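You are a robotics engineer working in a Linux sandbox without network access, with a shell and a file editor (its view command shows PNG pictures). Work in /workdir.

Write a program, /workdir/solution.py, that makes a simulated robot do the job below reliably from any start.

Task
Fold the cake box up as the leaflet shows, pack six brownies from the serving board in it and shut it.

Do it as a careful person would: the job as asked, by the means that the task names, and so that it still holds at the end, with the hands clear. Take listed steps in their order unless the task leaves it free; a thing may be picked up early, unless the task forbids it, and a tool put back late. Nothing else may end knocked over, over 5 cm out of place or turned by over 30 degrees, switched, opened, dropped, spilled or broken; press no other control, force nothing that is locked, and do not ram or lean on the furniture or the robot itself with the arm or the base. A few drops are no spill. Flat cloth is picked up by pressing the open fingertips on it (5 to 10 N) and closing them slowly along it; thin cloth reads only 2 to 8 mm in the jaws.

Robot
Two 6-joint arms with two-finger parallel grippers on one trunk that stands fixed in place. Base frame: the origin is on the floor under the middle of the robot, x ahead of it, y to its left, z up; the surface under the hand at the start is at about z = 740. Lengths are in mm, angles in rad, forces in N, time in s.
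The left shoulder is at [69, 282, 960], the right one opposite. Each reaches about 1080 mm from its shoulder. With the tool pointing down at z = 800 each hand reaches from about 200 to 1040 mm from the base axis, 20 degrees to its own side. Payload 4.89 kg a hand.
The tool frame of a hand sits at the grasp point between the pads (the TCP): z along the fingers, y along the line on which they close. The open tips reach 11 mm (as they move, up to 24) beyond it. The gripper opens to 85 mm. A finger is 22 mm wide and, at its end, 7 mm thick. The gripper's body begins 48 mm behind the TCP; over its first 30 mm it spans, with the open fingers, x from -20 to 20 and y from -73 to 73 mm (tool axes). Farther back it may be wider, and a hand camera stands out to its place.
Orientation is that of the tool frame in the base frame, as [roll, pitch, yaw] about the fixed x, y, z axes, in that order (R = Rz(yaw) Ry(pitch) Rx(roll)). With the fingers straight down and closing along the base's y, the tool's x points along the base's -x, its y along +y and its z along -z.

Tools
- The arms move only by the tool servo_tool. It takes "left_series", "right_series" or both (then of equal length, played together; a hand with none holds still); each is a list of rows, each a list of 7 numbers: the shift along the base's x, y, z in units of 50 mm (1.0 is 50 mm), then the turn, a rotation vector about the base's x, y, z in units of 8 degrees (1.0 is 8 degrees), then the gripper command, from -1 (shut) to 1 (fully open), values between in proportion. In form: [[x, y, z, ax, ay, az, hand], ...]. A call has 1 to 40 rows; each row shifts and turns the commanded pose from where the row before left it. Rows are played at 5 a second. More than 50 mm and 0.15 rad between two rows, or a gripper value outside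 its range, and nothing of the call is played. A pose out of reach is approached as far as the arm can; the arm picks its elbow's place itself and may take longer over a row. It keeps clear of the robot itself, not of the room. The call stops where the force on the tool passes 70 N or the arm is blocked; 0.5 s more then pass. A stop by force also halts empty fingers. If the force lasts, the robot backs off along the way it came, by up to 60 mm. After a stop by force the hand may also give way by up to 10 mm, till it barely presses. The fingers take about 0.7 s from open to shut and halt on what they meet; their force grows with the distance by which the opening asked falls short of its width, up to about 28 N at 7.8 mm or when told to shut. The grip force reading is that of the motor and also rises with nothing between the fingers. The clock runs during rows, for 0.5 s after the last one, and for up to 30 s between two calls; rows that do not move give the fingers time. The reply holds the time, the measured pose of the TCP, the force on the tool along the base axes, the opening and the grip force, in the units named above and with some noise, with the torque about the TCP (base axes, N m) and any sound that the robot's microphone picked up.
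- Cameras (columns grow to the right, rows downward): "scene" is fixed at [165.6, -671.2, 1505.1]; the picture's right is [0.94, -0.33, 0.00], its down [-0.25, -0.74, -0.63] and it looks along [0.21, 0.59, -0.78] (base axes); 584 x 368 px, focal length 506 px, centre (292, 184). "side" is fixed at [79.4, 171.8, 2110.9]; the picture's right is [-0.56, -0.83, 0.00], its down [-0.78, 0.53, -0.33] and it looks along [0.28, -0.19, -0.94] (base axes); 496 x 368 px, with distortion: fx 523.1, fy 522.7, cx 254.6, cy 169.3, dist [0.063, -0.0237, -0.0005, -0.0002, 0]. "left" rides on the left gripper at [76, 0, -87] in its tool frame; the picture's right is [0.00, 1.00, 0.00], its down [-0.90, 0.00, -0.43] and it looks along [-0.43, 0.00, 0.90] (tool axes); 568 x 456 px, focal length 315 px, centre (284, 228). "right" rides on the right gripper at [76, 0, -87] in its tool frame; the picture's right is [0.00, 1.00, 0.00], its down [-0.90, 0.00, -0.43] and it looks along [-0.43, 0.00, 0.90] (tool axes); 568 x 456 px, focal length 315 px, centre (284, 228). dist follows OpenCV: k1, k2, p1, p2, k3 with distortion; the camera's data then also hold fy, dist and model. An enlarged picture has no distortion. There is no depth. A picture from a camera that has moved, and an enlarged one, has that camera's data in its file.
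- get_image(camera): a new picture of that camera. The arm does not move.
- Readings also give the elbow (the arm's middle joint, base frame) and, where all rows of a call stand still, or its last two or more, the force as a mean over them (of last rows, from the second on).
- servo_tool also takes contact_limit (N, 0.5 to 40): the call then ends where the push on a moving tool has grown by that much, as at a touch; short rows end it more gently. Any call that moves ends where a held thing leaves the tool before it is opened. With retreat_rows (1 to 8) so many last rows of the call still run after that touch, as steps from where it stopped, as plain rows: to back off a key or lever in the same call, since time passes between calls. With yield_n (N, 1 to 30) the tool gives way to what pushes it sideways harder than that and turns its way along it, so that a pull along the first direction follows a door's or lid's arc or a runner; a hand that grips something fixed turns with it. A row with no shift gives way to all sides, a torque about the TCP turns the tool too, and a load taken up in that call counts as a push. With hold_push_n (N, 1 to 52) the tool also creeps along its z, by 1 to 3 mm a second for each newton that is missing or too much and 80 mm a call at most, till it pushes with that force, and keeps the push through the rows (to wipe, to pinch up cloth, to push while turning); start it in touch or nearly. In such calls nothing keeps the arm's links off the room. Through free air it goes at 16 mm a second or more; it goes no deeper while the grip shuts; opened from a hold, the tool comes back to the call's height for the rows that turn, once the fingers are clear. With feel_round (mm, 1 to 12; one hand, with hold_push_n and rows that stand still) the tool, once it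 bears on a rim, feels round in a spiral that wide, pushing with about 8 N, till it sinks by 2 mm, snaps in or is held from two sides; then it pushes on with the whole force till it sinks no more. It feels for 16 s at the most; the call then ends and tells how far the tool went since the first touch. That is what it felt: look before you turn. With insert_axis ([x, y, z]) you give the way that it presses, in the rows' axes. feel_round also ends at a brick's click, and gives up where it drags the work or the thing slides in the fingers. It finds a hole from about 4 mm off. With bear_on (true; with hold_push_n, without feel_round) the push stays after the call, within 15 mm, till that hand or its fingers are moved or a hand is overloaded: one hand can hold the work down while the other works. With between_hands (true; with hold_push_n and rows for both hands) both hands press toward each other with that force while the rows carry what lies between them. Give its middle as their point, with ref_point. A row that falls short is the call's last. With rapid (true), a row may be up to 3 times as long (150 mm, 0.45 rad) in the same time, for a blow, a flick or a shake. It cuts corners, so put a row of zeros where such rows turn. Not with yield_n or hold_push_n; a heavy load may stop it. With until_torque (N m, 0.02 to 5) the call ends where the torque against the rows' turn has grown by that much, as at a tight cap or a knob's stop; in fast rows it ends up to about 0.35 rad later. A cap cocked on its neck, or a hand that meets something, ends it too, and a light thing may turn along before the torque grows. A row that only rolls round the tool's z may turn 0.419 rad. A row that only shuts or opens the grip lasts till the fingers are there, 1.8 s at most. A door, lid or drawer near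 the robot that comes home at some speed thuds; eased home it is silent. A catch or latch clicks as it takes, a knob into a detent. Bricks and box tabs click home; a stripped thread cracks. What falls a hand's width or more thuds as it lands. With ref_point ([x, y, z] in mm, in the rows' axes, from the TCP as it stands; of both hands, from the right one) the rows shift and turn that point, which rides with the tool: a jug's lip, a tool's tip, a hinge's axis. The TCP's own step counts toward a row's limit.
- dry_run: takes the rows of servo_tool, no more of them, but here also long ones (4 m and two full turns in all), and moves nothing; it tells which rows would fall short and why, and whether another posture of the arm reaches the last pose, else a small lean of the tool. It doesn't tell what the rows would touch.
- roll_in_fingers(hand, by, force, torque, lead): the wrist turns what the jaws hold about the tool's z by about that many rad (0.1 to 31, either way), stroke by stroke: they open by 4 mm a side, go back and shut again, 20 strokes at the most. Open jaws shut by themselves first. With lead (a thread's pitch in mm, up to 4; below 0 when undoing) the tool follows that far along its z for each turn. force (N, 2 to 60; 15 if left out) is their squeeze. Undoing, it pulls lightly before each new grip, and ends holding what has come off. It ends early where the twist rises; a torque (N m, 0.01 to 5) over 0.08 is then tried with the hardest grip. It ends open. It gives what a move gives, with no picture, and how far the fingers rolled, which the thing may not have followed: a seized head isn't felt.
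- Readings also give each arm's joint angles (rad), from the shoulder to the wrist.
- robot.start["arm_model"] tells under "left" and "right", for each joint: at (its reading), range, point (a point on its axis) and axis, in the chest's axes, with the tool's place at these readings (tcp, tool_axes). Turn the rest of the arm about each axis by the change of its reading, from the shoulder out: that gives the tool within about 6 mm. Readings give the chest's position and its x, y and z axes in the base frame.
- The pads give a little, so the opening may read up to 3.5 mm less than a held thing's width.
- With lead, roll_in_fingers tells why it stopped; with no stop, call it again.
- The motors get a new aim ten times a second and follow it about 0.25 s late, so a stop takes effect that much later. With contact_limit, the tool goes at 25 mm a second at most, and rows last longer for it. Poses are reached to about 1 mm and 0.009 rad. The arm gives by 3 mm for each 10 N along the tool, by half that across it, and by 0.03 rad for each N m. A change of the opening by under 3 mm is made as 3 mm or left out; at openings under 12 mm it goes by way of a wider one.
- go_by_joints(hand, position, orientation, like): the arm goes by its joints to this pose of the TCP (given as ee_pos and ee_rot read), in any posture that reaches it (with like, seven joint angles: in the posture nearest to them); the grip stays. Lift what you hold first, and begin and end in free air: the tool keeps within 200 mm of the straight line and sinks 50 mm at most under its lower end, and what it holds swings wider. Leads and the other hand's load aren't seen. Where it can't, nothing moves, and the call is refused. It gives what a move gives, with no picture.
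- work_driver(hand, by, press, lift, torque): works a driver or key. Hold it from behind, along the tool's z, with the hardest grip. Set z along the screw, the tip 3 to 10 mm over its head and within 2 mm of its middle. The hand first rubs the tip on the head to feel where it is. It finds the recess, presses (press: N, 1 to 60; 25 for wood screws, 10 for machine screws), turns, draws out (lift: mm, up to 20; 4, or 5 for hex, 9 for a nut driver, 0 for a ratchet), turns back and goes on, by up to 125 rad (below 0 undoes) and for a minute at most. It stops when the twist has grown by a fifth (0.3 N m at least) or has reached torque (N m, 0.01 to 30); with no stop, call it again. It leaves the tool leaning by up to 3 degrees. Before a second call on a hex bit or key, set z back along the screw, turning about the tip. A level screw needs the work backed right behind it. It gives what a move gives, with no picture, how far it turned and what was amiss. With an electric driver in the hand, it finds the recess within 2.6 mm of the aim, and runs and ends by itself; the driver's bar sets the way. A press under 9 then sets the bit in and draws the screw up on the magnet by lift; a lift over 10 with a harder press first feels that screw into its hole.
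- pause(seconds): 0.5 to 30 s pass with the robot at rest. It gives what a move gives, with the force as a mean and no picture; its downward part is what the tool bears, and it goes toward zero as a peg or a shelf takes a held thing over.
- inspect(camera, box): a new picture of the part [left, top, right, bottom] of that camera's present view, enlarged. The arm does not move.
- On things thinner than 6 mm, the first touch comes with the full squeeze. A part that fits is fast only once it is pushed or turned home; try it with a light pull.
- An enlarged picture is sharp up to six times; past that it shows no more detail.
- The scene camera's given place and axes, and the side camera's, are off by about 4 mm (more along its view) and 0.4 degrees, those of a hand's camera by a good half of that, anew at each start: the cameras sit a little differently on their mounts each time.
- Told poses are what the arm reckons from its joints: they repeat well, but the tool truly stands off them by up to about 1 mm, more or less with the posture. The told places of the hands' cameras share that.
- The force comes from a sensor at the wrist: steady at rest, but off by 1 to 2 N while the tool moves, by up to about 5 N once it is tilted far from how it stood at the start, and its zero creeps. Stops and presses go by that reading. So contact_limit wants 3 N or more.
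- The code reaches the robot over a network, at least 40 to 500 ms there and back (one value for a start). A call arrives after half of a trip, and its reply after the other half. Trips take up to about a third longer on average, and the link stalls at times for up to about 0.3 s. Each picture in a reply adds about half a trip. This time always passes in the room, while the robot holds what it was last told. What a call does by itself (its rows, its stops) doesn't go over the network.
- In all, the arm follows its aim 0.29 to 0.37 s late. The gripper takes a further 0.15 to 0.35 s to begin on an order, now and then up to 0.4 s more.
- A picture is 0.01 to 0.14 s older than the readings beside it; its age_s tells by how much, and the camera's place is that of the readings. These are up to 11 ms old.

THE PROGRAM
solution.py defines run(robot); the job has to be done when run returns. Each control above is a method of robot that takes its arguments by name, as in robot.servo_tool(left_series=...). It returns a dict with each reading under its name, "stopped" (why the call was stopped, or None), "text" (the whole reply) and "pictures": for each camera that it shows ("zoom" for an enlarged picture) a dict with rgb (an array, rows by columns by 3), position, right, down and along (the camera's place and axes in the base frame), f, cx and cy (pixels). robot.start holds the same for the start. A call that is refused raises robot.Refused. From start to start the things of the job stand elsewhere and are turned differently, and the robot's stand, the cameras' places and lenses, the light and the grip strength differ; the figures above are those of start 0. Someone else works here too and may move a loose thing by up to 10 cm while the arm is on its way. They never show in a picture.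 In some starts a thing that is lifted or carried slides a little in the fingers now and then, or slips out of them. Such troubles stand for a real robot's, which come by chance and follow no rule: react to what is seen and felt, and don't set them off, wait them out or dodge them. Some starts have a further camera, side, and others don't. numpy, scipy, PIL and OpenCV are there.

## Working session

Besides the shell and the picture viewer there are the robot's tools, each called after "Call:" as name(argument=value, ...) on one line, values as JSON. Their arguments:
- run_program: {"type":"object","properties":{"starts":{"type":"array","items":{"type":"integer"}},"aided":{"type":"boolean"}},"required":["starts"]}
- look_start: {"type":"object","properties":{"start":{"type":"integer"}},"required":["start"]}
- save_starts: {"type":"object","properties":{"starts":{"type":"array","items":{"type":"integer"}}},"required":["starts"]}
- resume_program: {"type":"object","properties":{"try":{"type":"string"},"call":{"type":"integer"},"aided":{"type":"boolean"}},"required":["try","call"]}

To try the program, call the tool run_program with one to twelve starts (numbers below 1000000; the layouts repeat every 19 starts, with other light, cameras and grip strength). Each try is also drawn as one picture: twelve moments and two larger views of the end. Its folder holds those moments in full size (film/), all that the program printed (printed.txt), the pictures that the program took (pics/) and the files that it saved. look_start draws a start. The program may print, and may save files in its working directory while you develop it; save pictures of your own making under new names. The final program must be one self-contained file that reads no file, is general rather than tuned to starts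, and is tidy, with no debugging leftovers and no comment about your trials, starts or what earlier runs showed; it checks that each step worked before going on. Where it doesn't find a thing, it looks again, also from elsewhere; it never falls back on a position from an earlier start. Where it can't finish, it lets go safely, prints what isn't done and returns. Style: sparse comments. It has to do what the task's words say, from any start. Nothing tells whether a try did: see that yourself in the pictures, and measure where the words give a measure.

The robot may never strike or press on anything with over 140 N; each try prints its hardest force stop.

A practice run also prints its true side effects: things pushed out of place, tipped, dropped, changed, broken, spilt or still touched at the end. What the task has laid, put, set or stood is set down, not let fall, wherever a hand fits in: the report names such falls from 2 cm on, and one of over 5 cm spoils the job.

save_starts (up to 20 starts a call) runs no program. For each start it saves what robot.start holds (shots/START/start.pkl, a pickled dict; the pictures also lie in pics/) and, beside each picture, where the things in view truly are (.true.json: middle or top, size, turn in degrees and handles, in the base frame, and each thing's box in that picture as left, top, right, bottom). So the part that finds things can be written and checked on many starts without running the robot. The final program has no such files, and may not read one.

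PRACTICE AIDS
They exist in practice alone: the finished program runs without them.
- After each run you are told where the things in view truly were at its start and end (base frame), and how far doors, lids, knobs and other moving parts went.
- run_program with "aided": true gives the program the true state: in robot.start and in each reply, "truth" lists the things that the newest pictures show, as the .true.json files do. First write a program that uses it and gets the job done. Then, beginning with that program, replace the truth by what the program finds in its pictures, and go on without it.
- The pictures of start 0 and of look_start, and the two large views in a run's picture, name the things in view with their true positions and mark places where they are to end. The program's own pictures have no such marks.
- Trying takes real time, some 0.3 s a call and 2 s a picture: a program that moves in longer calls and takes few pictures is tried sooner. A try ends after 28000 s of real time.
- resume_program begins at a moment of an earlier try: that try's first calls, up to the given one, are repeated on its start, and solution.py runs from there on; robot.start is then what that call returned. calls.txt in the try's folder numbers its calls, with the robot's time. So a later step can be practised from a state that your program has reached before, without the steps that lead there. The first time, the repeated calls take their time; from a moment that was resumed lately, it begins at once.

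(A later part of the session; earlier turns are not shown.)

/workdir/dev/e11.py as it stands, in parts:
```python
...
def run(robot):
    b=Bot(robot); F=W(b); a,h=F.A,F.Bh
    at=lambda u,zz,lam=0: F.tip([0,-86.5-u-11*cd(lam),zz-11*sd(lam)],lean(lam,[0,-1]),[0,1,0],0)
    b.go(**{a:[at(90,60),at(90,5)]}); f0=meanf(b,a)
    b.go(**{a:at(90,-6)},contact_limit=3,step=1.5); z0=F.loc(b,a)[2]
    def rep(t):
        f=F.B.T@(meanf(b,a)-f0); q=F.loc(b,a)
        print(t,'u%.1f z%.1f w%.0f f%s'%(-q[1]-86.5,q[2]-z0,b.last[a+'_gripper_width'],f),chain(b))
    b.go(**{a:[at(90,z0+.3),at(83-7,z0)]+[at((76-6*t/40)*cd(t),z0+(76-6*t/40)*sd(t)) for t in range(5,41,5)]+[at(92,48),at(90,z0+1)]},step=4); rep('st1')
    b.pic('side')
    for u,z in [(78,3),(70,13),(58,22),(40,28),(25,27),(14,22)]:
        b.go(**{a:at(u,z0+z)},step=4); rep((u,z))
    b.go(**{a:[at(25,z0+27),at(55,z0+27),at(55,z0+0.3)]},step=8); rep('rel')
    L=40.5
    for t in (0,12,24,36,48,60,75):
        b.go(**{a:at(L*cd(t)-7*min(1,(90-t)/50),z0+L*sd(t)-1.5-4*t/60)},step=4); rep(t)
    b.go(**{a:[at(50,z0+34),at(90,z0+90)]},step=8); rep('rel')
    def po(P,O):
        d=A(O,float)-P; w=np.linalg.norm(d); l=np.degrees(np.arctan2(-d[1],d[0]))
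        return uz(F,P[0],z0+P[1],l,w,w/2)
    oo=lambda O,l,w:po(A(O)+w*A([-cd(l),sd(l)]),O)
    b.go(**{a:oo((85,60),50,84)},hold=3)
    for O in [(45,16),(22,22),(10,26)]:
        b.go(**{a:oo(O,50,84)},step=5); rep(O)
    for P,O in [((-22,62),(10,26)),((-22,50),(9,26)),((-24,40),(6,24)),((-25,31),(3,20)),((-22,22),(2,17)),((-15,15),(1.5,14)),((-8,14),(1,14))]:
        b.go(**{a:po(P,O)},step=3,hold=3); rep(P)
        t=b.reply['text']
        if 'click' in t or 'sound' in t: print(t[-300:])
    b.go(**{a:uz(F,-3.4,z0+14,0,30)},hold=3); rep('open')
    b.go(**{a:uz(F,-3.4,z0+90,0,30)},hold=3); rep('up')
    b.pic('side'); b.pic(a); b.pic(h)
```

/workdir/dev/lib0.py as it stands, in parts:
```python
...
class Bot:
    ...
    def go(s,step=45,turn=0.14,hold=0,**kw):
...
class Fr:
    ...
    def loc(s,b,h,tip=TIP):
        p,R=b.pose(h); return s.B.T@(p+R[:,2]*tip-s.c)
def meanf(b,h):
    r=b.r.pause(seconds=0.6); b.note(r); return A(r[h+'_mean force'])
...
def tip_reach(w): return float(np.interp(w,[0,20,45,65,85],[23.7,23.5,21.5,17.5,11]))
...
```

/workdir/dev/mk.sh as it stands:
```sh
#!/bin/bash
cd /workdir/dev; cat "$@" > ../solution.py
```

Call:
resume_program(try="025_start4", call=73, aided=true)

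```text
start 4: the program ran to its end; ended at 260 s after 65 calls; force stops 0; side effects: brownie box is still touched; brownie box front is still touched; brownie box roll is still touched; brownie box inner is still touched; picture: runs/035_start4/film.png
truly, at the start (base frame, mm): cake box middle [506.0, -77.0, 741.0], turned 174.0 degrees; brownie middle [724.0, 91.0, 759.0], turned -87.0 degrees; cake box inside top [506.0, -79.0, 743.0], turned 174.0 degrees; brownie middle [760.0, -194.0, 759.0], turned -81.0 degrees; brownie middle [735.0, 20.0, 759.0], turned -82.0 degrees; brownie middle [713.0, 163.0, 759.0], turned -80.0 degrees; brownie middle [738.0, -52.0, 759.0], turned -78.0 degrees; brownie middle [749.0, -123.0, 759.0], turned -85.0 degrees; cake box left lid wing middle [577.0, -295.0, 741.0], turned to 0.0 degrees (shut 90.0, open 0.0); cake box left back ear middle [596.0, -192.0, 741.0], turned to 0.0 degrees (shut 90.0, open 0.0); cake box lid middle [486.0, -284.0, 741.0], turned to 0.0 degrees (shut 90.0, open 0.0); cake box lid flap middle [476.0, -380.0, 741.0], turned to 0.0 degrees (shut 90.0, open 0.0); cake box back wall middle [496.0, -183.0, 741.0], turned to -0.0 degrees (shut 90.0, open 0.0); cake box left side middle [607.0, -87.0, 741.0], turned to 0.0 degrees (shut 90.0, open 0.0); cake box right lid wing middle [394.0, -277.0, 741.0], turned to 0.0 degrees (shut 90.0, open 0.0); snowman head middle [753.0, 413.0, 767.0], turned -90.0 degrees
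truly, at the end (base frame, mm): cake box middle [497.0, -62.0, 767.0], turned 178.0 degrees; brownie middle [724.0, 91.0, 759.0], turned -87.0 degrees; cake box inside top [497.0, -64.0, 768.0], turned 178.0 degrees; brownie middle [760.0, -194.0, 759.0], turned -81.0 degrees; brownie middle [735.0, 20.0, 759.0], turned -82.0 degrees; brownie middle [713.0, 163.0, 759.0], turned -80.0 degrees; brownie middle [738.0, -52.0, 759.0], turned -78.0 degrees; brownie middle [749.0, -123.0, 759.0], turned -85.0 degrees; cake box inner wall middle [499.0, 18.0, 835.0], turned to 43.9 degrees (shut 90.0, open 0.0); cake box wall top middle [500.0, 39.0, 829.0], turned to 68.9 degrees (shut 90.0, open 0.0); cake box front wall middle [500.0, 31.0, 810.0], turned to 40.0 degrees (shut 90.0, open 0.0); cake box back wall middle [493.0, -164.0, 741.0], turned to 17.8 degrees (shut 90.0, open 0.0); cake box right back ear middle [432.0, -147.0, 763.0], turned to 86.0 degrees (shut 90.0, open 0.0); cake box right front ear middle [439.0, 15.0, 815.0], turned to 84.6 degrees (shut 90.0, open 0.0); cake box left back ear middle [557.0, -152.0, 764.0], turned to 84.4 degrees (shut 90.0, open 0.0); cake box left front ear middle [560.0, 10.0, 815.0], turned to 86.6 degrees (shut 90.0, open 0.0)
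truly, parts that move: cake box left lid wing turns from 90 (shut) to 0 (open) degrees: 0 at the start, 0 to 0 on the way, 0 at the end; cake box left back ear turns from 90 (shut) to 0 (open) degrees: 0 at the start, 0 to 84.6 on the way, 84.4 at the end; cake box lid turns from 90 (shut) to 0 (open) degrees: 0 at the start, -0.3 to 0 on the way, -0.3 at the end; cake box lid flap turns from 90 (shut) to 0 (open) degrees: 0 at the start, 0 to 0 on the way, 0 at the end; cake box back wall turns from 90 (shut) to 0 (open) degrees: -0 at the start, -0 to 17.8 on the way, 17.8 at the end; cake box left side turns from 90 (shut) to 0 (open) degrees: 0 at the start, 0 to 75.3 on the way, 75.2 at the end; cake box right lid wing turns from 90 (shut) to 0 (open) degrees: 0 at the start, 0 to 0 on the way, 0 at the end; cake box right back ear turns from 90 (shut) to 0 (open) degrees: 86.2 at the start, 86 to 86.2 on the way, 86 at the end
st1 u99.5 z1.2 w0 f[0.  0.1 0. ] fw=-0 wt=19 iw=2 ls=75 rs=77
(78, 3) u89.5 z3.6 w0 f[ 1.5 -7.6  2.1] fw=-0 wt=20 iw=3 ls=75 rs=77
(70, 13) u81.7 z13.5 w0 f[-0.9 -5.9  2.2] fw=-0 wt=35 iw=9 le=86 re=84 rs=77
(58, 22) u68.7 z22.1 w0 f[-0.8 -4.4  1.1] fw=7 wt=46 iw=13 le=86 re=84
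(40, 28) u51.0 z27.4 w0 f[-0.2 -5.   0.5] fw=12 wt=65 iw=13 le=86 re=84
(25, 27) u36.8 z27.2 w0 f[-0.4 -5.   1.2] fw=11 wt=107 iw=11 le=86 re=84
(14, 22) u25.1 z22.2 w0 f[ 0.2 -3.2  1.7] fw=5 wt=132 iw=11 le=89 re=89
rel u65.7 z0.3 w0 f[ 0.   0.2 -0.1] fw=-0 wt=71 iw=4 le=86 re=84
0 u50.0 z0.0 w0 f[  0.9 -21.3   7.4] fw=1 wt=91 iw=4 le=86 re=84
12 u48.7 z5.2 w0 f[ -0.3 -18.2   0.6] fw=8 wt=91 iw=4 le=86 re=84
24 u46.4 z13.3 w0 f[  0.3 -17.4   2.1] fw=20 wt=91 iw=4 le=86 re=84
36 u41.1 z22.5 w0 f[  1.4 -17.8   7.4] fw=36 wt=82 iw=4 le=86 re=84
48 u33.3 z26.6 w0 f[-1.1 -7.3  2.8] fw=53 wt=71 iw=4 le=86 re=84
60 u27.1 z29.1 w0 f[ 0.1 -3.9  0.2] fw=64 wt=71 iw=4 le=86 re=84
75 u19.4 z32.3 w0 f[-0.2 -4.4  0.9] fw=76 wt=68 iw=4 le=90 re=88
rel u99.0 z89.6 w0 f[-0.2  0.5 -0.7] fw=38 wt=68 iw=4 ls=75 rs=77
(45, 16) u8.0 z39.3 w84 f[1.5 0.6 0.4] fw=38 wt=68 iw=4 le=86 re=84
(22, 22) u-15.1 z44.6 w84 f[ 0.8 -0.4 -0.7] fw=42 wt=68 iw=4 le=86 re=84
(10, 26) u-25.9 z49.5 w84 f[ 2.  -3.  -0.5] fw=64 wt=68 iw=4 le=86 re=84
(-22, 62) u-8.4 z40.9 w49 f[ 2.5 -1.3  0.1] fw=65 wt=77 iw=4 le=86 re=84
(-22, 50) u-7.4 z35.6 w46 f[ 2.2 -2.3 -0.4] fw=61 wt=87 iw=10 le=92 re=89
(-24, 40) u-8.5 z32.1 w44 f[ 1.5 -4.5  5.6] fw=62 wt=94 iw=12 le=102 re=98
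(-25, 31) u-10.8 z29.4 w44 f[ 3.7 -4.5 13.5] fw=66 wt=97 iw=13 le=110 re=105
(-22, 22) u-12.7 z26.9 w44 f[ 3.5  2.9 18.5] fw=72 wt=87 iw=27 le=116 re=108
(-15, 15) u-10.6 z23.1 w44 f[ 3.   4.8 21.8] fw=71 wt=85 iw=30 le=115 re=92
(-8, 14) u-8.8 z21.5 w44 f[ 4.1  9.9 19.2] fw=70 wt=82 iw=34 le=114 re=88
open u-7.9 z21.3 w44 f[ 4.7  7.2 20.9] fw=69 wt=81 iw=36 le=113 re=88
up u-5.8 z83.4 w41 f[ -0.8   6.9 -12. ] fw=40 wt=69 iw=44 le=87 re=85
```

```bash
cd /workdir/dev; tail -66 ../runs/035_start4/calls.txt | awk '{printf "%s:%s ",$1,substr($4,1,3)}'; python3 - <<'E'
s=open('e11.py').read()
i=s.index("    at=lambda u,zz,lam=0"); j=s.index("    def rep(t)"); k=s.index("    b.go(**{a:[at(90,z0+.3)"); l=s.index("    def po(")
s=s[:i]+"    z0=-0.2; f0=meanf(b,a)\n"+s[j:k]+s[l:]
s=s.replace("q=F.loc(b,a)\n","q=F.loc(b,a,tip_reach(b.last[a+'_gripper_width']))\n")
s=s.replace("[(45,16),(22,22),(10,26)]","[(45,16),(22,22),(3,26)]")
i=s.index("[((-22,62)"); j=s.index(":",i)
s=s[:i]+"[((-20,60),(3,26)),((-20,50),(3,26)),((-21,42),(2,24)),((-22,33),(1,20)),((-20,24),(1,17)),((-14,16),(1,14)),((-8,14),(1,14))]"+s[j:]
open('e13.py','w').write(s)
E
./mk.sh lib0.py lib1.py e13.py
```

```text
73:get 74:ser 75:pau 76:ser 77:ser 78:ser 79:pau 80:get 81:ser 82:pau 83:ser 84:pau 85:ser 86:pau 87:ser 88:pau 89:ser 90:pau 91:ser 92:pau 93:ser 94:pau 95:ser 96:pau 97:ser 98:pau 99:ser 100:pau 101:ser 102:pau 103:ser 104:pau 105:ser 106:pau 107:ser 108:pau 109:ser 110:pau 111:ser 112:ser 113:pau 114:ser 115:pau 116:ser 117:pau 118:ser 119:pau 120:ser 121:pau 122:ser 123:pau 124:ser 125:pau 126:ser 127:pau 128:ser 129:pau 130:ser 131:pau 132:ser 133:pau 134:ser 135:pau 136:get 137:get 138:get 
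```

Call:
resume_program(try="035_start4", call=110, aided=true)

```text
start 4: the program ran to its end; ended at 260 s after 29 calls; force stops 0; side effects: brownie box is still touched; picture: runs/036_start4/film.png
truly, at the start (base frame, mm): cake box middle [506.0, -77.0, 741.0], turned 174.0 degrees; brownie middle [724.0, 91.0, 759.0], turned -87.0 degrees; cake box inside top [506.0, -79.0, 743.0], turned 174.0 degrees; brownie middle [760.0, -194.0, 759.0], turned -81.0 degrees; brownie middle [735.0, 20.0, 759.0], turned -82.0 degrees; brownie middle [713.0, 163.0, 759.0], turned -80.0 degrees; brownie middle [738.0, -52.0, 759.0], turned -78.0 degrees; brownie middle [749.0, -123.0, 759.0], turned -85.0 degrees; cake box left lid wing middle [577.0, -295.0, 741.0], turned to 0.0 degrees (shut 90.0, open 0.0); cake box left back ear middle [596.0, -192.0, 741.0], turned to 0.0 degrees (shut 90.0, open 0.0); cake box lid middle [486.0, -284.0, 741.0], turned to 0.0 degrees (shut 90.0, open 0.0); cake box lid flap middle [476.0, -380.0, 741.0], turned to 0.0 degrees (shut 90.0, open 0.0); cake box back wall middle [496.0, -183.0, 741.0], turned to -0.0 degrees (shut 90.0, open 0.0); cake box left side middle [607.0, -87.0, 741.0], turned to 0.0 degrees (shut 90.0, open 0.0); cake box right lid wing middle [394.0, -277.0, 741.0], turned to 0.0 degrees (shut 90.0, open 0.0); snowman head middle [753.0, 413.0, 767.0], turned -90.0 degrees
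truly, at the end (base frame, mm): cake box middle [497.0, -61.0, 741.0], turned 178.0 degrees; brownie middle [724.0, 91.0, 759.0], turned -87.0 degrees; cake box inside top [497.0, -62.0, 743.0], turned 178.0 degrees; brownie middle [760.0, -194.0, 759.0], turned -81.0 degrees; brownie middle [735.0, 20.0, 759.0], turned -82.0 degrees; brownie middle [713.0, 163.0, 759.0], turned -80.0 degrees; brownie middle [738.0, -52.0, 759.0], turned -78.0 degrees; brownie middle [749.0, -123.0, 759.0], turned -85.0 degrees; cake box back wall middle [493.0, -167.0, 741.0], turned to 0.6 degrees (shut 90.0, open 0.0); cake box inner wall middle [501.0, 29.0, 787.0], turned to 29.3 degrees (shut 90.0, open 0.0); cake box right back ear middle [432.0, -143.0, 764.0], turned to 86.1 degrees (shut 90.0, open 0.0); cake box left back ear middle [557.0, -148.0, 764.0], turned to 84.5 degrees (shut 90.0, open 0.0); cake box wall top middle [502.0, 48.0, 775.0], turned to 71.3 degrees (shut 90.0, open 0.0); cake box front wall middle [501.0, 38.0, 757.0], turned to 51.6 degrees (shut 90.0, open 0.0); cake box right side middle [413.0, -57.0, 761.0], turned to 82.1 degrees (shut 90.0, open 0.0); cake box right front ear middle [441.0, 27.0, 764.0], turned to 84.4 degrees (shut 90.0, open 0.0)
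truly, parts that move: cake box left lid wing turns from 90 (shut) to 0 (open) degrees: 0 at the start, 0 to 0 on the way, 0 at the end; cake box left back ear turns from 90 (shut) to 0 (open) degrees: 0 at the start, 0 to 84.6 on the way, 84.5 at the end; cake box lid turns from 90 (shut) to 0 (open) degrees: 0 at the start, -0.3 to 0 on the way, -0.3 at the end; cake box lid flap turns from 90 (shut) to 0 (open) degrees: 0 at the start, 0 to 0 on the way, 0 at the end; cake box back wall turns from 90 (shut) to 0 (open) degrees: -0 at the start, -0 to 0.6 on the way, 0.6 at the end; cake box left side turns from 90 (shut) to 0 (open) degrees: 0 at the start, 0 to 75.3 on the way, 75.2 at the end; cake box right lid wing turns from 90 (shut) to 0 (open) degrees: 0 at the start, 0 to 0 on the way, 0 at the end; cake box right back ear turns from 90 (shut) to 0 (open) degrees: 86.2 at the start, 86.1 to 86.2 on the way, 86.1 at the end
(45, 16) u19.2 z47.4 w84 f[1.8 0.1 0.7] fw=38 wt=68 iw=4 le=86 re=84
(22, 22) u-3.5 z53.6 w84 f[ 2.1 -1.1 -0.1] fw=43 wt=68 iw=4 le=86 re=84
(3, 26) u-21.2 z58.5 w85 f[ 1.2 -5.3  1.2] fw=76 wt=67 iw=4 le=89 re=87
(-20, 60) u-6.0 z43.0 w42 f[ 0.9 -1.8  0.7] fw=79 wt=62 iw=3 le=89 re=87
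(-20, 50) u-6.5 z38.8 w32 f[ 0.5 -1.4  3.3] fw=84 wt=70 iw=5 le=101 re=98
(-21, 42) u-8.2 z36.0 w30 f[ 2.3 -0.1  7.3] fw=85 wt=80 iw=8 le=108 re=103
STOP stopped in row 3 (left hand): the held thing left the tool; the commanded pose is now the measured one
(-22, 33) u-7.8 z33.4 w27 f[ 1.2 -2.   3.5] fw=85 wt=93 iw=6 le=107 re=101
(-20, 24) u-9.6 z33.5 w26 f[  8.5 -12.6  35.6] fw=88 wt=91 iw=13 le=108 re=103
(-14, 16) u-9.5 z34.1 w24 f[ 9.8 -5.9 49.4] fw=88 wt=84 iw=28 le=105 re=102
(-8, 14) u-7.4 z20.9 w18 f[ 1.8  0.2 21.3] fw=90 wt=99 iw=55 le=90 re=90
open u-6.0 z12.9 w30 f[-0.8  1.5  3.8] fw=89 wt=98 iw=53 le=90 re=90
up u-5.4 z88.2 w30 f[ 0.2 -0.5  0.5] fw=52 wt=71 iw=29 re=84 rs=82
```

```bash
cd /workdir; ls; ls dev runs | tail -80
```

```text
dev
pics
runs
shots
solution.py
start0
dev:
e1.py
e10.py
e11.py
e12.py
e13.py
e2.py
e3.py
e4.py
e5.py
e6.py
e7.py
e8.py
e9.py
kin.py
lib0.py
lib1.py
mk.sh
mock.py
mont.py
rect.py

runs:
002_start1
003_start13
004_start4
005_start4
006_start4
007_start4
008_start4
009_start4
010_start4
011_start4
012_start4
013_start4
014_start4
015_start4
016_start4
017_start4
018_start4
019_start4
020_start4
021_start4
022_start4
023_start4
024_start4
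025_start4
026_start4
027_start4
028_start4
029_start4
030_start4
031_start4
032_start4
033_start4
034_start4
035_start4
036_start4
```

```bash
cd /workdir/dev; cat lib0.py; echo ------; cat lib1.py
```

```text
import numpy as np, pickle, cv2
from scipy.spatial.transform import Rotation as Rot
np.set_printoptions(precision=1, suppress=True, linewidth=200)
A=np.array
def unit(v): v=A(v,float); return v/np.linalg.norm(v)
def rot(axis,deg): return Rot.from_rotvec(unit(axis)*np.radians(deg)).as_matrix()
def tool(z,x):
    z=unit(z); x=A(x,float); x=unit(x-z*(x@z)); return np.c_[x,np.cross(z,x),z]
def cmd_of(w): return float(np.clip(w/42.5-1,-1,1))
class Bot:
    def __init__(s,robot):
        s.r=robot; s.last=dict(robot.start); s.grip={}; s.cmd={}; s.parts={}; s.n=0
        if 'left_ee_pos' not in s.last: s.last.update(robot.pause(seconds=0.5))
        for h in ('left','right'):
            s.grip[h]=s.last[h+'_gripper_width']; s.cmd[h]=s.pose(h)
            if s.grip[h]<3: s.grip[h]=0
            if s.grip[h]>84: s.grip[h]=85
        s.note(robot.start)
        s.arm={h:Arm(ARM[h],A([0,0,960.])) for h in ('left','right')}
    def check(s,ser):
        q={h:A(s.last[h+'_joint angles'])[Arm.J] for h in s.arm}; P=dict(s.cmd); g=dict(s.grip); worst=(1e9,0); lim=9; err=0
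        for i in range(len(next(iter(ser.values())))):
            for h in ser:
                r=ser[h][i]; P[h]=(P[h][0]+A(r[:3])*50,Rot.from_rotvec(np.radians(8)*A(r[3:6])).as_matrix()@P[h][1]); g[h]=(r[6]+1)*42.5
                q[h],e=s.arm[h].ik(q[h],*P[h]); err=max(err,e); lim=min(lim,s.arm[h].margin(q[h]))
            worst=min(worst,(clearance(*[s.arm[h].caps(q[h],g[h]) for h in q]),i))
        if worst[0]<12 or lim<0.05 or err>1: print('CHECK call',s.n,'clear %.0f row %d'%worst,'lim %.2f err %.1f'%(lim,err))
        if worst[0]<0 or lim<0 or err>5: raise RuntimeError('unsafe')
    def note(s,r):
        s.last.update(r)
        t=r.get('truth')
        if t:
            for o in t: s.parts[o['name']]=dict(o,n=s.n)
            s.brown=[o for o in t if o['name']=='brownie']
    def pose(s,h): return A(s.last[h+'_ee_pos'],float), Rot.from_euler('xyz',s.last[h+'_ee_rot']).as_matrix()
    def force(s,h): return A(s.last[h+'_contact_force'],float)
    def rows(s,h,way,step,turn):
        p,R=s.cmd[h]; g=s.grip[h]; out=[]
        for w in way:
            q,Q=A(w[0],float),w[1]; g2=w[2] if len(w)>2 else g
            rv=Rot.from_matrix(Q@R.T).as_rotvec()
            n=max(1,int(np.ceil(max(np.linalg.norm(q-p)/step,np.linalg.norm(rv)/turn)-1e-6)))
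            for i in range(n): out.append([*((q-p)/n/50),*(np.degrees(rv)/n/8),cmd_of(g+(g2-g)*(i+1)/n)])
            p,R,g=q,Q,g2
        return out,(p,R),g
    def go(s,step=45,turn=0.14,hold=0,**kw):
        ser={}; end={}
        for h in ('left','right'):
            if h in kw:
                w=kw.pop(h)
                if isinstance(w,tuple): w=[w]
                ser[h],e,g=s.rows(h,w,step,turn); end[h]=(e,g)
        n=max(len(v) for v in ser.values())+hold
        for h in ser: ser[h]+= [[0]*6+[ser[h][-1][6]]]*(n-len(ser[h]))
        s.check(ser)
        for i in range(0,n,40):
            r=s.r.servo_tool(**{h+'_series':[[float(x) for x in row] for row in v[i:i+40]] for h,v in ser.items()},**kw)
            s.n+=1; s.note(r)
            if r['stopped']: break
        for h,(e,g) in end.items():
            s.grip[h]=g
            s.cmd[h]=s.pose(h) if (r['stopped'] or 'hold_push_n' in kw or 'yield_n' in kw) else e
        if r['stopped'] and 'as much as was asked' not in r['stopped']: print('STOP',r['stopped'])
        s.reply=r
        if getattr(s,'log',None): s.log(s)
        return r
    def pic(s,cam,box=None):
        r=s.r.get_image(camera=cam) if box is None else s.r.inspect(camera=cam,box=box)
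        s.n+=1; s.note(r); return list(r['pictures'].values())[0]
    def box(s):
        b=s.parts['cake box']; return A([*b['centre'][:2],740.]),rot([0,0,1],b['yaw'])
    def angles(s): return {k[9:]:v['now'] for k,v in s.parts.items() if 'now' in v and v['n']==s.n and 'cake' in k}
TIP=23.7
class Fr:
    def __init__(s,c,B): s.c,s.B=c,B
    def tip(s,p,z,x,g=None,tip=TIP):
        R=s.B@tool(z,x); q=s.c+s.B@A(p,float)-R[:,2]*tip
        return (q,R) if g is None else (q,R,g)
    def loc(s,b,h,tip=TIP):
        p,R=b.pose(h); return s.B.T@(p+R[:,2]*tip-s.c)
def meanf(b,h):
    r=b.r.pause(seconds=0.6); b.note(r); return A(r[h+'_mean force'])
def press(b,F,h,p,z,x,depth=5,g=0):
    b.go(**{h:[F.tip([p[0],p[1],40],z,x,g),F.tip([p[0],p[1],14],z,x,g)]})
    b.go(**{h:F.tip([p[0],p[1],-2],z,x,g)},contact_limit=3,step=1.5)
    q=F.loc(b,h)
    b.go(**{h:F.tip([p[0],p[1],q[2]-depth],z,x,g)},step=2)
    print('press',q,meanf(b,h))
    return q
def bear(b,F,h,p,z,x,n=25,g=0):
    b.go(**{h:[F.tip([p[0],p[1],40],z,x,g),F.tip([p[0],p[1],14],z,x,g)]})
    b.go(**{h:F.tip([p[0],p[1],-2],z,x,g)},contact_limit=3,step=1.5)
    q=F.loc(b,h)
    b.go(**{h:b.cmd[h]},hold=5,hold_push_n=n,bear_on=True,insert_axis=[0,0,-1])
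    print('bear',q,F.loc(b,h),meanf(b,h))
    return q
class W(Fr):
    """work frame: x near, y lid"""
    def __init__(s,b):
        c,B=b.box(); s.c=c; s.B=B.copy(); s.sx=1
        if B[:,0]@c*1>0 and (B[:2,0]@c[:2])>0: s.B[:,0]*=-1; s.sx=-1
        s.A,s.Bh=('left','right') if s.sx>0 else ('right','left')
    def tip(s,p,z,x,g=None,tip=TIP):
        R=tool(s.B@A(z,float),s.B@A(x,float)); q=s.c+s.B@A(p,float)-R[:,2]*tip
        return (q,R) if g is None else (q,R,g)
def lean(deg,d):
    d=unit([d[0],d[1],0]); t=np.radians(deg); return -d*np.sin(t)+A([0,0,-np.cos(t)])
SH={'left':'L','right':'R','side':'side','front':'f','back':'b','ear':'e','wall':'w','top':'top','inner':'in','lid':'lid','wing':'wing','flap':'flap'}
def show(b,tag,cams=('side',)):
    d={}
    for c in cams:
        b.pic(c); d.update(b.angles())
    bx=b.parts['cake box']
    print(tag,' '.join(''.join(SH[w] for w in k.split())+'=%.1f'%v for k,v in sorted(d.items()) if abs(v)>0.5),bx['centre'],bx['yaw'],bx['tilt'])
    return d
def sd(a): return np.sin(np.radians(a))
def cd(a): return np.cos(np.radians(a))
def flift(b,F,h,hinge,out,L,z,x,off=6.5,N=15,T=6,top=48):
    hinge=A(hinge,float); out=A(out,float); up=A([0,0,1.])
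    at=lambda r,zz: F.tip(hinge+out*(r+off)+up*zz,z,x,0)
    b.go(**{h:[at(L+6,50),at(L+6,5)]})
    f0=meanf(b,h)
    b.go(**{h:at(L+6,-3)},contact_limit=3,step=1.5); z0=F.loc(b,h)[2]
    b.go(**{h:at(L+6,z0)})
    b.go(**{h:at(L-5,z0)},step=1.5,hold=3)
    for i in range(3):
        f=(meanf(b,h)-f0)@(F.B@out); r=(F.loc(b,h)-hinge)@out-off; rc=(F.B.T@(b.cmd[h][0]+b.cmd[h][1][:,2]*TIP-F.c)-hinge)@out-off
        print(' pre',round(z0,1),round(f,1),round(r,1),round(rc,1))
        if abs(f-N)<2: break
        b.go(**{h:at(rc-(N-f)*0.5,z0)},step=1.5)
    way=[]
    for a in range(4,top+1,4):
        t=T*min(a/16,1); fx=N*cd(a)+t*sd(a); fz=t*cd(a)-N*sd(a)
        way.append(at(rc-L*(1-cd(a))-0.5*(fx-f),z0+L*sd(a)+1.5*(1-cd(a))+0.3*fz))
    b.go(**{h:way},step=3)
    print(' top',F.loc(b,h),F.B.T@(meanf(b,h)-f0))
    return r-L,z0,f0

ARM={'left': {'at': [-0.06213, 0.26354, 0.0, 1.61809, 1.88199, 1.56957, -0.06266], 'range': [[-2.96706, 2.96706], [-1.65806, 1.95477], [0.0, 0.0], [0.03491, 2.86234], [-1.15192, 4.76475], [-2.96706, 2.96706], [-3.05433, 3.05433]], 'point': [[60.0, 420.0, 0.0], [68.6, 282.3, 0.0], [68.6, 282.3, 0.0], [170.9, 419.9, 410.3], [543.4, 443.0, 290.4], [551.3, 316.3, 290.4], [651.1, 322.4, 190.5]], 'axis': [[0.0, 0.0, -1.0], [-0.0621, 0.9981, 0.0], [0.0, 0.0, 0.0], [-0.0621, 0.9981, 0.0], [0.0621, -0.9981, 0.0], [0.9981, 0.0621, 0.0003], [-0.0004, 0.0012, 1.0]], 'slides': [False, False, False, False, False, False, False], 'tcp': [651.2, 322.2, 48.4], 'tool_axes': [[-1.0, 0.0005, -0.0004], [0.0005, 1.0, -0.0012], [0.0004, -0.0012, -1.0]]}, 'right': {'at': [0.16057, 0.19478, 0.0, 1.63502, 1.83137, 1.57132, 0.16144], 'range': [[-2.96706, 2.96706], [-1.65806, 1.95477], [0.0, 0.0], [0.03491, 2.86234], [-1.15192, 4.76475], [-2.96706, 2.96706], [-3.05433, 3.05433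]], 'point': [[60.0, -420.0, 0.0], [37.9, -283.8, 0.0], [37.9, -283.8, 0.0], [140.1, -399.9, 417.0], [514.2, -339.3, 316.6], [493.9, -214.0, 316.6], [592.7, -198.0, 216.7]], 'axis': [[0.0, 0.0, 1.0], [-0.1599, 0.9871, 0.0], [0.0, 0.0, 0.0], [-0.1599, 0.9871, 0.0], [0.1599, -0.9871, 0.0], [-0.9871, -0.1599, -0.0017], [0.0017, -0.0002, -1.0]], 'slides': [False, False, False, False, False, False, False], 'tcp': [593.0, -198.0, 74.7], 'tool_axes': [[-1.0, 0.0008, -0.0017], [0.0008, 1.0, -0.0002], [0.0017, -0.0002, -1.0]]}}
def turn(axis, rad):
    x, y, z = axis
    K = np.array([[0, -z, y], [z, 0, -x], [-y, x, 0]])
    return np.eye(3) + np.sin(rad) * K + (1 - np.cos(rad)) * K @ K
def seg_dist(P, Q):
    p, d1 = P[:, None, 0], (P[:, 1] - P[:, 0])[:, None]
    q, d2 = Q[None, :, 0], (Q[:, 1] - Q[:, 0])[None]
    r = p - q
    a, e = (d1 * d1).sum(-1) + 1e-9, (d2 * d2).sum(-1) + 1e-9
    b, c, f = (d1 * d2).sum(-1), (d1 * r).sum(-1), (d2 * r).sum(-1)
    s = np.clip((b * f - c * e) / np.maximum(a * e - b * b, 1e-6), 0, 1)
    t = np.clip((b * s + f) / e, 0, 1)
    s = np.clip((b * t - c) / a, 0, 1)
    return np.linalg.norm(r + d1 * s[..., None] - d2 * t[..., None], axis=-1)
def tip_reach(w): return float(np.interp(w,[0,20,45,65,85],[23.7,23.5,21.5,17.5,11]))
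def hand_caps(w):
    t=tip_reach(w); y=w/2; k=np.interp(w,[0,45,85],[0,.5,1])
    caps=[((0,0,-80),(0,0,-270),42),((40,0,-120),(80,0,-100),25),((-43,0,-92),(-43,0,-110),22)]
    for s in (-1,1):
        caps+=[((0,s*(y+3),t-8),(0,s*(y+5),t-42),12),((0,s*(y+18),t-52),(0,s*(53+12*k),-62-22*k),17),((0,s*(y+5),t-45),(0,s*20,-70),19)]
    return A([c[:2] for c in caps],float),A([c[2] for c in caps],float)
class Arm:
    J=[0,1,3,4,5,6]
    def __init__(s,m,chest):
        s.q0=A(m['at'])[s.J]; s.lim=A(m['range'])[s.J]; s.pt=A(m['point'])[s.J]+chest
        s.ax=A([unit(v) for v in A(m['axis'])[s.J]]); s.tcp=A(m['tcp'])+chest
        u,_,v=np.linalg.svd(A(m['tool_axes']).T); s.R0=u@v
    def fk(s,q):
        R=np.eye(3); t=np.zeros(3); pts=[]; axs=[]
        for i in range(6):
            pts.append(R@s.pt[i]+t); axs.append(R@s.ax[i])
            Q=turn(s.ax[i],q[i]-s.q0[i]); t=t+R@(s.pt[i]-Q@s.pt[i]); R=R@Q
        return R@s.tcp+t,R@s.R0,A(pts),A(axs)
    def ik(s,q,p,R):
        q=A(q,float)
        for _ in range(30):
            p1,R1,pts,axs=s.fk(q)
            e=np.r_[p-p1,300*Rot.from_matrix(R@R1.T).as_rotvec()]
            if np.linalg.norm(e)<0.3: break
            Jm=np.r_[np.cross(axs,p1-pts).T,300*axs.T]
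            dq=Jm.T@np.linalg.solve(Jm@Jm.T+25*np.eye(6),e)
            q=q+dq*min(1,0.3/np.abs(dq).max())
        return q,np.linalg.norm(e)
    def caps(s,q,w):
        p,R,pt,ax=s.fk(q); H,r=hand_caps(w)
        n=ax[1]*np.sign(ax[1]@(pt[1]-pt[0])); el=pt[2]+n*((pt[1]-pt[2])@n)
        arm=[(pt[4]-ax[4]*15*np.sign(ax[4]@(p-pt[4])),pt[4]+ax[4]*100*np.sign(ax[4]@(p-pt[4]))),(pt[4],pt[3]-n*15),(pt[3],pt[2]),(pt[2],el+n*15),(el,pt[1])]
        return np.r_[H@R.T+p,A(arm)],np.r_[r,45,45,45,62,60]
    def margin(s,q): return np.minimum(q-s.lim[:,0],s.lim[:,1]-q).min()
def clearance(c1,c2): return (seg_dist(c1[0],c2[0])-c1[1][:,None]-c2[1][None]).min()
------
DOWN=[0,0,-1]; NEAR=[1,0,0]
def holder(b,F,h,p,d,n=45,deg=33):
    z=lean(deg,d); d=unit(d); x=[abs(d[1]),-d[0]*np.sign(d[1]),0]
    b.go(**{h:[F.tip([p[0],p[1],70],z,x,0),F.tip([p[0],p[1],12],z,x,0)]})
    b.go(**{h:F.tip([p[0],p[1],-2],z,x,0)},contact_limit=3,step=1.5)
    b.go(**{h:b.cmd[h]},hold=5,hold_push_n=n,bear_on=True,insert_axis=[0,0,-1]); refresh(b,F)
def rise(b,h,dz=80):
    p,R=b.cmd[h]; b.go(**{h:[(p+A([0,0,15]),R),(p+A([0,0,dz+15]),R)]},step=20,hold=2); b.cmd[h]=b.pose(h)
def refresh(b,F):
    c,B=b.box(); F.c=c; F.B=B.copy(); F.B[:,0]*=F.sx
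def fold_flat(b,F,h,hinge,out,L,x=NEAR,off=11,over=158):
    hinge=A(hinge,float); out=A(out,float); z0=0
    at=lambda r,zz: F.tip(hinge+out*(r+off)+A([0,0,z0+zz]),DOWN,x,0)
    b.go(**{h:[at(L+7,70),at(L+7,5)]}); f0=meanf(b,h)
    r=b.go(**{h:at(L+7,-6)},contact_limit=3,step=1.5); z0=F.loc(b,h)[2]; f1=0; low=0
    if r['stopped']:
        b.go(**{h:[at(L+7,0.3),at(L+2,0.3),at(L-10,0)]},step=3); f1=F.B.T@(meanf(b,h)-f0)
        b.go(**{h:[at(L*cd(t)-11,L*sd(t)) for t in (6,12,18,24)]+[at(L+6,L*.45),at(L+6,0.3)]},step=4)
        b.go(**{h:[at(L+1,0),at(L-7,-1.5)]+[at(L*cd(t)-7*min(1,(90-t)/50),L*(sd(t)-sd(6))-1.5) for t in range(12,64,6)]+[at(0,L*.68)]},step=3)
    else:
        z0=0
        b.go(**{h:[at(L+1,-5),at(L-6,-5)]+[at(L*cd(t)-7*min(1,(90-t)/50),L*sd(t)-5) for t in range(6,64,6)]+[at(0,L*.68)]},step=3)
    f2=F.B.T@(meanf(b,h)-f0)
    k=L/39.7; refresh(b,F)
    way=[w for w,a in ((at(-10*k,27*k),107),(at(-21*k,26*k),130),(at(-27*k,19*k),140),(at(-28*k,13*k),147),(at(-28*k,5*k),158)) if a<=over]
    b.go(**{h:way},step=3); f3=F.B.T@(meanf(b,h)-f0)
    b.go(**{h:way[::-1][1:]+[at(10,28*k),at(20,30*k),at(20,70)]},step=6)
    print('fold z0 %.1f'%z0,f1,f2,f3)
def ear(b,F,h,s,e,top=160,zt=12):
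    H=A([s*83,e*83.,zt]); way=[]
    for a in list(range(-30,top,20))+[top]:
        u=A([-s*sd(a),e*cd(a),0]); n=A([s*cd(a),e*sd(a),0])
        way.append(H+28*u+(1.5+11*abs(n[0])+8*abs(n[1]))*n)
    T=lambda p:F.tip(p,DOWN,NEAR,0)
    way=[A([s*135,e*92.,zt]),A([s*125,e*104.,zt])]+way[1:]
    b.go(**{h:[T(way[0]+[0,0,58]),T(way[0])]}); f0=meanf(b,h)
    b.go(**{h:[T(p) for p in way[1:]]},step=6); f=F.B.T@(meanf(b,h)-f0)
    back=[p for p in way[::-1] if (p[1]-H[1])*e<16][:7]
    b.go(**{h:[T(p) for p in back]+[T(back[-1]+[0,0,58])]},step=10)
    print('ear',s,e,f)
def state(b,tag,cams=('side','scene')): return show(b,tag,cams)
def tracer(F,hands):
    def log(b):
        bx=b.parts['cake box']; d=b.angles()
        print(' ',b.n,F.B.T[:2,:2]@(A(bx['centre'][:2])-F.c[:2]),bx['yaw'],bx['tilt'],' '.join('%s%s'%(F.loc(b,h),F.B.T@b.force(h)) for h in hands),' '.join(''.join(SH[w] for w in k.split())+'=%.0f'%v for k,v in sorted(d.items()) if abs(v)>0.5))
    return log

def drag(b,F,h,p,shift,deg,n=12):
    T=lambda z:F.tip([p[0],p[1],z],DOWN,NEAR,85,tip=11)
    b.go(**{h:[T(60),T(10)]}); b.go(**{h:T(-2)},contact_limit=3,step=1.5)
    b.go(**{h:b.cmd[h]},hold=3,hold_push_n=n)
    q,R=b.cmd[h]; Q=rot([0,0,1],deg)
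    b.go(**{h:(F.c+Q@(q-F.c)+shift,Q@R)},step=5,turn=0.03,hold_push_n=n)
    print('drag',b.force(h),b.last[h+'_gripper_width']); rise(b,h); refresh(b,F); print(b.parts['cake box'])

def nudge(b,F,h,s,y):
    at=lambda r,zz: F.tip([s*(81.3+r+11),y,zz],DOWN,NEAR,0)
    b.go(**{h:[at(20,70),at(20,27)]}); b.go(**{h:[at(-2,27),at(15,27),at(15,70)]},step=6)
```

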